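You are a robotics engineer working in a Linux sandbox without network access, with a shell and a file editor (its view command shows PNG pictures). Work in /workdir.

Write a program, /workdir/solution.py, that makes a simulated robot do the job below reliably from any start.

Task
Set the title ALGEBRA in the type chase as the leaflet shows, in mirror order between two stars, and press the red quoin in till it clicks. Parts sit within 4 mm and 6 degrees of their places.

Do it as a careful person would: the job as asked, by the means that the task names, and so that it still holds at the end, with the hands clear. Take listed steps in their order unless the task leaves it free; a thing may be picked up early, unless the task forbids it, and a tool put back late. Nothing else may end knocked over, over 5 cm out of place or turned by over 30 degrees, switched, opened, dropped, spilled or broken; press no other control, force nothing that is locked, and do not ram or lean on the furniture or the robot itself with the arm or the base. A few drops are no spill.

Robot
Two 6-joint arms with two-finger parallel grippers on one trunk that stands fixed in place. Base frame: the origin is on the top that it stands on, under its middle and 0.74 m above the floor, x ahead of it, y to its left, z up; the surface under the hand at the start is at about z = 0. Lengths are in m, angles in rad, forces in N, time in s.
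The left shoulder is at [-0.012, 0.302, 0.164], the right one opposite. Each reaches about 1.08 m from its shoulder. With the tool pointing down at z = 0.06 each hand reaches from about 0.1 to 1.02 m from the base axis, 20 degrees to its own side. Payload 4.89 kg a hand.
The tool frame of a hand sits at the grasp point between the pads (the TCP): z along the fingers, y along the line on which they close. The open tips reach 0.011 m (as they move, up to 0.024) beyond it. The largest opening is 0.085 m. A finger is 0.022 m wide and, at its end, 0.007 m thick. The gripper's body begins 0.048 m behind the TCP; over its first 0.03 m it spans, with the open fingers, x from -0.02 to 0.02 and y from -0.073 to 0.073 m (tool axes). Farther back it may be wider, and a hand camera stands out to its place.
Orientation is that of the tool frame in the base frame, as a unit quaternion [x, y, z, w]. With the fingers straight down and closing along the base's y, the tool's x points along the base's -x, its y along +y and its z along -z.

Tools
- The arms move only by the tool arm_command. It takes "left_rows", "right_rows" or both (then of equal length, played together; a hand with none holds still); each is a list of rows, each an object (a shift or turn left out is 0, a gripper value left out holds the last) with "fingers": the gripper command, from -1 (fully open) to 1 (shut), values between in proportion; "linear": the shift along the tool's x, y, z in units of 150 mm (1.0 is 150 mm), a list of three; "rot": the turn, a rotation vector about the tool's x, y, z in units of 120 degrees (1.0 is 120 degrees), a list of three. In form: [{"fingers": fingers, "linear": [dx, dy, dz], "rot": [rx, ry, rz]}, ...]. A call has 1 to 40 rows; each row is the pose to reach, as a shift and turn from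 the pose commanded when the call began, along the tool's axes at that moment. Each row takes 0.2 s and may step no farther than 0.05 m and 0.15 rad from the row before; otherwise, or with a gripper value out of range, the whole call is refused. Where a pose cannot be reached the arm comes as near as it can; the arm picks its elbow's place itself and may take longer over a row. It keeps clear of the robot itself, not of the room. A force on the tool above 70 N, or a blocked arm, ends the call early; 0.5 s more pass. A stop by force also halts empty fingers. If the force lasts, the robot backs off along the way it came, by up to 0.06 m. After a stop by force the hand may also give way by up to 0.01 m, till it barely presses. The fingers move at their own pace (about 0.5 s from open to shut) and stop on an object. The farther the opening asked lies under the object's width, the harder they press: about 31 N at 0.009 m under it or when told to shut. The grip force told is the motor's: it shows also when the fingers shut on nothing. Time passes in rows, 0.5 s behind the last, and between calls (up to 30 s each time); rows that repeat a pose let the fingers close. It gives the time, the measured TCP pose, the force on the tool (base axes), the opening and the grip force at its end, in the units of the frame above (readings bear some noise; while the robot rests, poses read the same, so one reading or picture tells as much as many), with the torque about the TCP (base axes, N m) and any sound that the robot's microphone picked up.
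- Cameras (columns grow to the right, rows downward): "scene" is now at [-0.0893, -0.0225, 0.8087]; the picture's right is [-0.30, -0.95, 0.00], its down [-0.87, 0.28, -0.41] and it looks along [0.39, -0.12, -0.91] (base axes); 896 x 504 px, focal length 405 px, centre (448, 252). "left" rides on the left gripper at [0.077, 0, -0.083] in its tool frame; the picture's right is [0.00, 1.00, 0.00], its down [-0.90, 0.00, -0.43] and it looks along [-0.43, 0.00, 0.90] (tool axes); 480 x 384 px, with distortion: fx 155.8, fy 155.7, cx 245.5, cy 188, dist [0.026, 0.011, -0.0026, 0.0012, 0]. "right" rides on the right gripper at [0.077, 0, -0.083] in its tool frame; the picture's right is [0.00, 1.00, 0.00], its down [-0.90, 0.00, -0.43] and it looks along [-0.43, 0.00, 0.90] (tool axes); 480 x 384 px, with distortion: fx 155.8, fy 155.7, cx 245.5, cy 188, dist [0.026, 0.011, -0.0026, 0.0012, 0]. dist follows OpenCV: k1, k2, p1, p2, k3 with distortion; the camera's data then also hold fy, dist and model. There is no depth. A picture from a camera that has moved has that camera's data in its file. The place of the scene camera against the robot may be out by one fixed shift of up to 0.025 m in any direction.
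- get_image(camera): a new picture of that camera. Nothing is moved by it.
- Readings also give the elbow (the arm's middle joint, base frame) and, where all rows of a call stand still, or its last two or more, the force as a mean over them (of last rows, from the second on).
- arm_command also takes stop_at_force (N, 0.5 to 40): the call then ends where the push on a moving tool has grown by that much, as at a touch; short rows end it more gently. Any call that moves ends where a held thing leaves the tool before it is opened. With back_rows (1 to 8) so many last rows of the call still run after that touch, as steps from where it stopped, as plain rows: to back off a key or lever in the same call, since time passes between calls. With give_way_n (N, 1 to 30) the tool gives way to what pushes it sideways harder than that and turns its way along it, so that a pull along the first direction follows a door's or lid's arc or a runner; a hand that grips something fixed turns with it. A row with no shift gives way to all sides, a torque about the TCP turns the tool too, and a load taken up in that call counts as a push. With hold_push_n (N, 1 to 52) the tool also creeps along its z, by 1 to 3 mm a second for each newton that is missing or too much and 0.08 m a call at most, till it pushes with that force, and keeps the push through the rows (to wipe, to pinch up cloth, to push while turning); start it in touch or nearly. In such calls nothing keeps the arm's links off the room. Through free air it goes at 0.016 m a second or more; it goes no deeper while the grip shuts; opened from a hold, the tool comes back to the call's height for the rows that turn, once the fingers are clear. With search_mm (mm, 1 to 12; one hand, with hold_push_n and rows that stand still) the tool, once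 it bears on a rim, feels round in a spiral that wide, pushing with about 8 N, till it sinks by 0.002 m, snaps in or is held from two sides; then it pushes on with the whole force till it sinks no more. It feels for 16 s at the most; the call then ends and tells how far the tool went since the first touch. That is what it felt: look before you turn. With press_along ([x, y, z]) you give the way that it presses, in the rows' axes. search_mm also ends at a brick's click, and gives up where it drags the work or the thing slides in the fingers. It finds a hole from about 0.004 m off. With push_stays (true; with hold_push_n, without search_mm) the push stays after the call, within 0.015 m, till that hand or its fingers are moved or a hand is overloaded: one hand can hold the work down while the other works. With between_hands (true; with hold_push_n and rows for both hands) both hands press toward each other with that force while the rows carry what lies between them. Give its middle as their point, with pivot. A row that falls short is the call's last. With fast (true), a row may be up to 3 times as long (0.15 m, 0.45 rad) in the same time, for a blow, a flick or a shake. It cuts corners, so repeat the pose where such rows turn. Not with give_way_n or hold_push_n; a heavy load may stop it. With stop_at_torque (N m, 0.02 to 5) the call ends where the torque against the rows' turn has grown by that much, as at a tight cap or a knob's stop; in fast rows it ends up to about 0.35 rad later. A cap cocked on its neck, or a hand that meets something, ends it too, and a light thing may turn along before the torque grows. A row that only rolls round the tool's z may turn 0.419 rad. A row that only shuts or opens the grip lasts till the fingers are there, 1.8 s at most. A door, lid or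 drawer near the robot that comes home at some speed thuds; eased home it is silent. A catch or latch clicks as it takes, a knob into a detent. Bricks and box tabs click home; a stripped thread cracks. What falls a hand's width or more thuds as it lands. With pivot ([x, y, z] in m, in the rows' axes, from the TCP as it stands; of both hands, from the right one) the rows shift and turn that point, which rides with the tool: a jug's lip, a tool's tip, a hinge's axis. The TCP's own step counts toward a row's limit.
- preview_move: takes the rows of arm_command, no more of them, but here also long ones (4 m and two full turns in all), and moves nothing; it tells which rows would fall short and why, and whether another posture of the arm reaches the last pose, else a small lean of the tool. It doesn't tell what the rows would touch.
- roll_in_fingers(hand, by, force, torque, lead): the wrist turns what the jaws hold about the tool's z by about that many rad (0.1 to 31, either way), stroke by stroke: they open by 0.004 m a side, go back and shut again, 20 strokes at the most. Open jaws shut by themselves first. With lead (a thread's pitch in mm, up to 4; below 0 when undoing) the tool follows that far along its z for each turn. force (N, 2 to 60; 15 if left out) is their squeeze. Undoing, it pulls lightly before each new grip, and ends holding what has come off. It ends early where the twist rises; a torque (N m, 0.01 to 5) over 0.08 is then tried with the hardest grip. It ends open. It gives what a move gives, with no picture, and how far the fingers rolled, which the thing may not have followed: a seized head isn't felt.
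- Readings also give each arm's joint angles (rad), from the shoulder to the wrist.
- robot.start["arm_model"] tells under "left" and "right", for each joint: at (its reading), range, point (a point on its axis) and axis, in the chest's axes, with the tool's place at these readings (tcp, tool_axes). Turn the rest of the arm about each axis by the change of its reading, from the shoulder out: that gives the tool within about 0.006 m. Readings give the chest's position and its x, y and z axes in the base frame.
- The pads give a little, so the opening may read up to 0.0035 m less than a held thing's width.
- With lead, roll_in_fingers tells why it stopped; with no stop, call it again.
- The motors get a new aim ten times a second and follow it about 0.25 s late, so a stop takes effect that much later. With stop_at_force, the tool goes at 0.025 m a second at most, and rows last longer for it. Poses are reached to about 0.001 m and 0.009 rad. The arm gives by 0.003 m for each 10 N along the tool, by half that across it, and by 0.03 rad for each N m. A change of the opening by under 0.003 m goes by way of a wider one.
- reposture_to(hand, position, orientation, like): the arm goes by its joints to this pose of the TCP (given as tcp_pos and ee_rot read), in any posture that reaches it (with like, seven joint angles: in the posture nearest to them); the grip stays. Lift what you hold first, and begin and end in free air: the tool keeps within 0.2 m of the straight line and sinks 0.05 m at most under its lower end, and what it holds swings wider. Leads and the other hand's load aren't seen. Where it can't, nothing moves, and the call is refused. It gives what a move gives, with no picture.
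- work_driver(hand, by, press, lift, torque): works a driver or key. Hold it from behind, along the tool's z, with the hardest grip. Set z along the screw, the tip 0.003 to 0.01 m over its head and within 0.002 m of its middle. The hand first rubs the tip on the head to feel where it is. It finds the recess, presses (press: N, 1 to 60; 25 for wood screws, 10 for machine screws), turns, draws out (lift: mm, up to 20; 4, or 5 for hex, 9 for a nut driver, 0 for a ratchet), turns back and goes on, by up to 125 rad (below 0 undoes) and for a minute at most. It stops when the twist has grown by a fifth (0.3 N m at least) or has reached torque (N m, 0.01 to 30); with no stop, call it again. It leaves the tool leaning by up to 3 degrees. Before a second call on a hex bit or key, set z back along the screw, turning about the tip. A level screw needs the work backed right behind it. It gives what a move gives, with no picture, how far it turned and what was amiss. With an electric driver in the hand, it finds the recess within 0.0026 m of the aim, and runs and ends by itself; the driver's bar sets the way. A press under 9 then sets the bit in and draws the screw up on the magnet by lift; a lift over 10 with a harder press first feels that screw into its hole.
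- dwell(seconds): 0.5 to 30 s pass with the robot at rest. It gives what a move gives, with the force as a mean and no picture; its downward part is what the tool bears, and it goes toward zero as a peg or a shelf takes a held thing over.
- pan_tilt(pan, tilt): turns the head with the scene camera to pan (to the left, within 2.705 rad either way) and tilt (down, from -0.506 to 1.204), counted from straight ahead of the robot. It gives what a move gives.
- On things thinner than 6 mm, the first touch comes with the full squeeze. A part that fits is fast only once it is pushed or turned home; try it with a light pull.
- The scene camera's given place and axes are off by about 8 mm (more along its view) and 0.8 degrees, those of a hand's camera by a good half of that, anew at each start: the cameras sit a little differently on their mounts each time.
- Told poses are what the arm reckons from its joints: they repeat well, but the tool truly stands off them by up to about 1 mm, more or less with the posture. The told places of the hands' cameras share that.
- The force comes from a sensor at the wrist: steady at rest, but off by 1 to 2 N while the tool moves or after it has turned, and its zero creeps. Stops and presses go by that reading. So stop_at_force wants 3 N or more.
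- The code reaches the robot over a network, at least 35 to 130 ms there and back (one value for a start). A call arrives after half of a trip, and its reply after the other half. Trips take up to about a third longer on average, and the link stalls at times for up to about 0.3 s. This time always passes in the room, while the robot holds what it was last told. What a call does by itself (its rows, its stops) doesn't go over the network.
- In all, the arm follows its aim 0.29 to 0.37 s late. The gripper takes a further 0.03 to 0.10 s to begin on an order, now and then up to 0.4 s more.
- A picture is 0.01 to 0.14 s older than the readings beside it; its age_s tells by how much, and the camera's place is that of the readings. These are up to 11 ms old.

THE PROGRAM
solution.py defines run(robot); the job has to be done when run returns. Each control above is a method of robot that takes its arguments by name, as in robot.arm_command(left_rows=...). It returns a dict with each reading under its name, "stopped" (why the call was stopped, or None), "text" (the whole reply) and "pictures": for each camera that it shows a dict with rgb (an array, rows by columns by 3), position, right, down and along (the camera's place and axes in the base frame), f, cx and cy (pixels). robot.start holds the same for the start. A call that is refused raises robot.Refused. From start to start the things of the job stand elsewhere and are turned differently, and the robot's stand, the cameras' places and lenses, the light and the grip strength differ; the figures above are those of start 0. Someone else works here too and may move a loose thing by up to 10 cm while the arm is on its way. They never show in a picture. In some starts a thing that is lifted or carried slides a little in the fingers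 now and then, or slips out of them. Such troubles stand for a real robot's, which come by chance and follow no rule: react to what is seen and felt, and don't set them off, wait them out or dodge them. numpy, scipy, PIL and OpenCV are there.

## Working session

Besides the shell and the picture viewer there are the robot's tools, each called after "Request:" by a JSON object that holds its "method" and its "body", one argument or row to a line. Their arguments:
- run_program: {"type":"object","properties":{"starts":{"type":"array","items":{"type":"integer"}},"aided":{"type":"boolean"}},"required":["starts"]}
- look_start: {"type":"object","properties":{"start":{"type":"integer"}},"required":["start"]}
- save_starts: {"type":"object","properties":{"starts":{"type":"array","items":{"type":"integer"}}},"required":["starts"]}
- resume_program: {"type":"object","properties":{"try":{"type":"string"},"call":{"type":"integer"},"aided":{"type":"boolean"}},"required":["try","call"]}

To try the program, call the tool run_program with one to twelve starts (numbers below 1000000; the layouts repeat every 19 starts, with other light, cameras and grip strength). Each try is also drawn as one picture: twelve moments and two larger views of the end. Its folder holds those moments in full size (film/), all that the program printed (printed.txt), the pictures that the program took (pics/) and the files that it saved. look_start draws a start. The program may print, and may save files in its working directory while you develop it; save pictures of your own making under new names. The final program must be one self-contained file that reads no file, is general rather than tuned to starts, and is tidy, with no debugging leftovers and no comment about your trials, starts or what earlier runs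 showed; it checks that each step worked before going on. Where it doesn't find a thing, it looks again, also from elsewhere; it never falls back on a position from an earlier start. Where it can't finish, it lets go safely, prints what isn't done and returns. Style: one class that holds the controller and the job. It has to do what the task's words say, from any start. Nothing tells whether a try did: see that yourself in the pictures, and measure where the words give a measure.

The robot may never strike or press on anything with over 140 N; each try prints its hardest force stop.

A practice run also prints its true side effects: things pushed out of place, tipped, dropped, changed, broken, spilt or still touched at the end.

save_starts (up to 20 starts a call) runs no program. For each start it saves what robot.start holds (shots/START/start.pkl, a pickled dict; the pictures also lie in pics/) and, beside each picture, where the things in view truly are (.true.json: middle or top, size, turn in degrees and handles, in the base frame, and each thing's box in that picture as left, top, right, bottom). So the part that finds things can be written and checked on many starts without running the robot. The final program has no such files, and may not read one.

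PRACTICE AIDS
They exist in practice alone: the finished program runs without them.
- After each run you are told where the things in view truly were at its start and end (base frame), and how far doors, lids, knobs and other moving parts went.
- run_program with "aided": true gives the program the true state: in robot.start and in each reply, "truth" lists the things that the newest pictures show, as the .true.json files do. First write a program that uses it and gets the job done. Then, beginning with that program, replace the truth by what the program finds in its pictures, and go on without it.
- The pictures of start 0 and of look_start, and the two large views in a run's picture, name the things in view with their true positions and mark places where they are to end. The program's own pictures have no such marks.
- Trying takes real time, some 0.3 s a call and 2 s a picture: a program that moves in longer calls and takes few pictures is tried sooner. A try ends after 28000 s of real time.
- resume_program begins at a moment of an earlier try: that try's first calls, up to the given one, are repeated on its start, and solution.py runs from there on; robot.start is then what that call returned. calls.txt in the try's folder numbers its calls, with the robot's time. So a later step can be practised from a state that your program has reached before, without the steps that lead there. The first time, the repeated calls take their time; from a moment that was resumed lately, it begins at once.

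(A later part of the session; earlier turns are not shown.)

View /workdir/v/a.png

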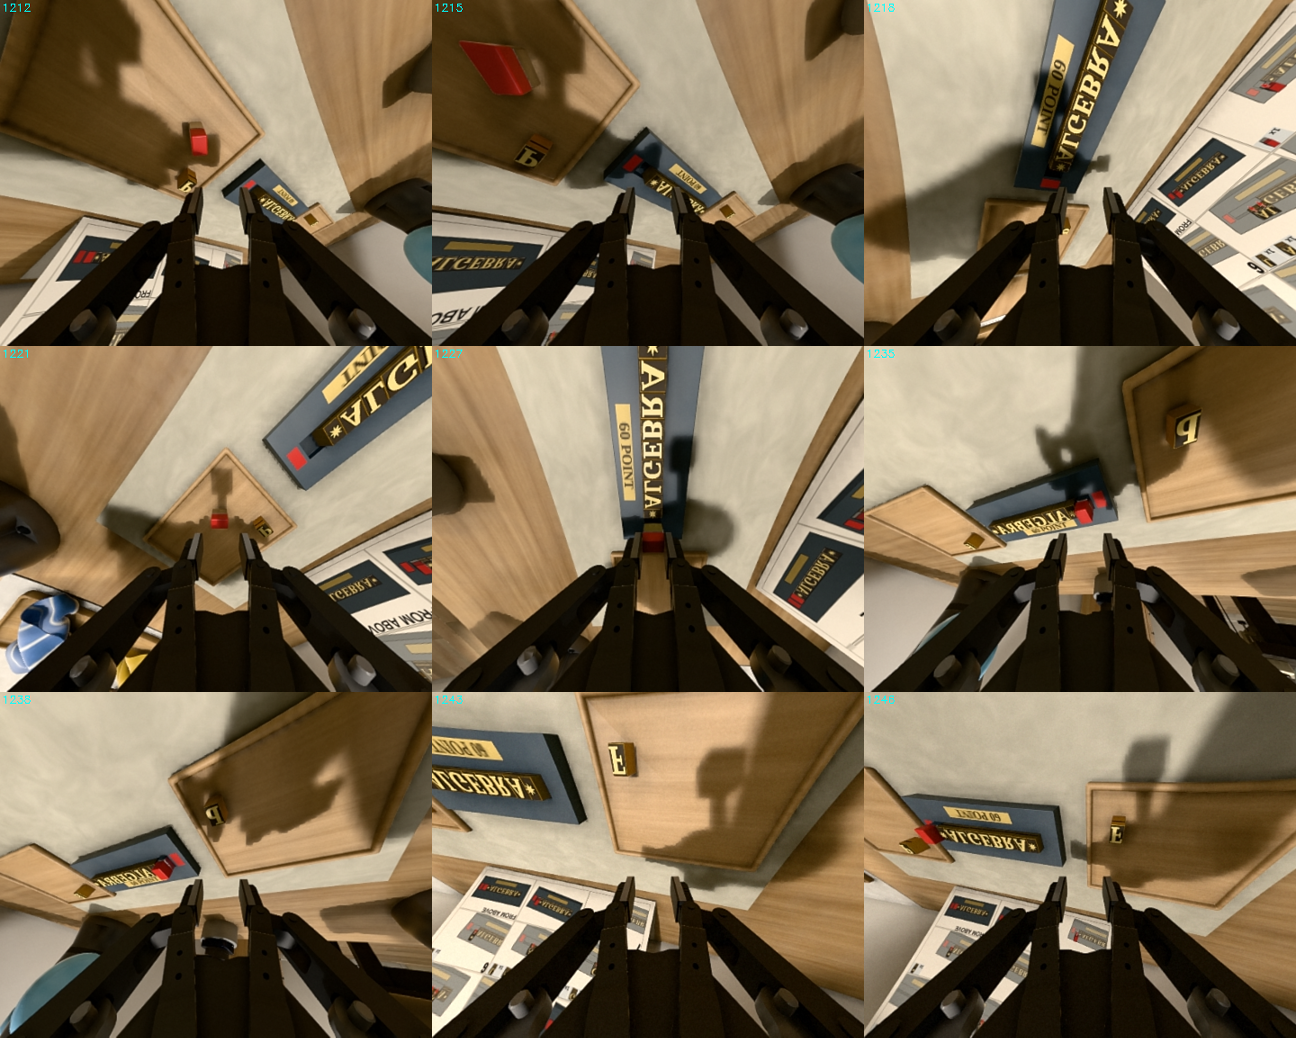

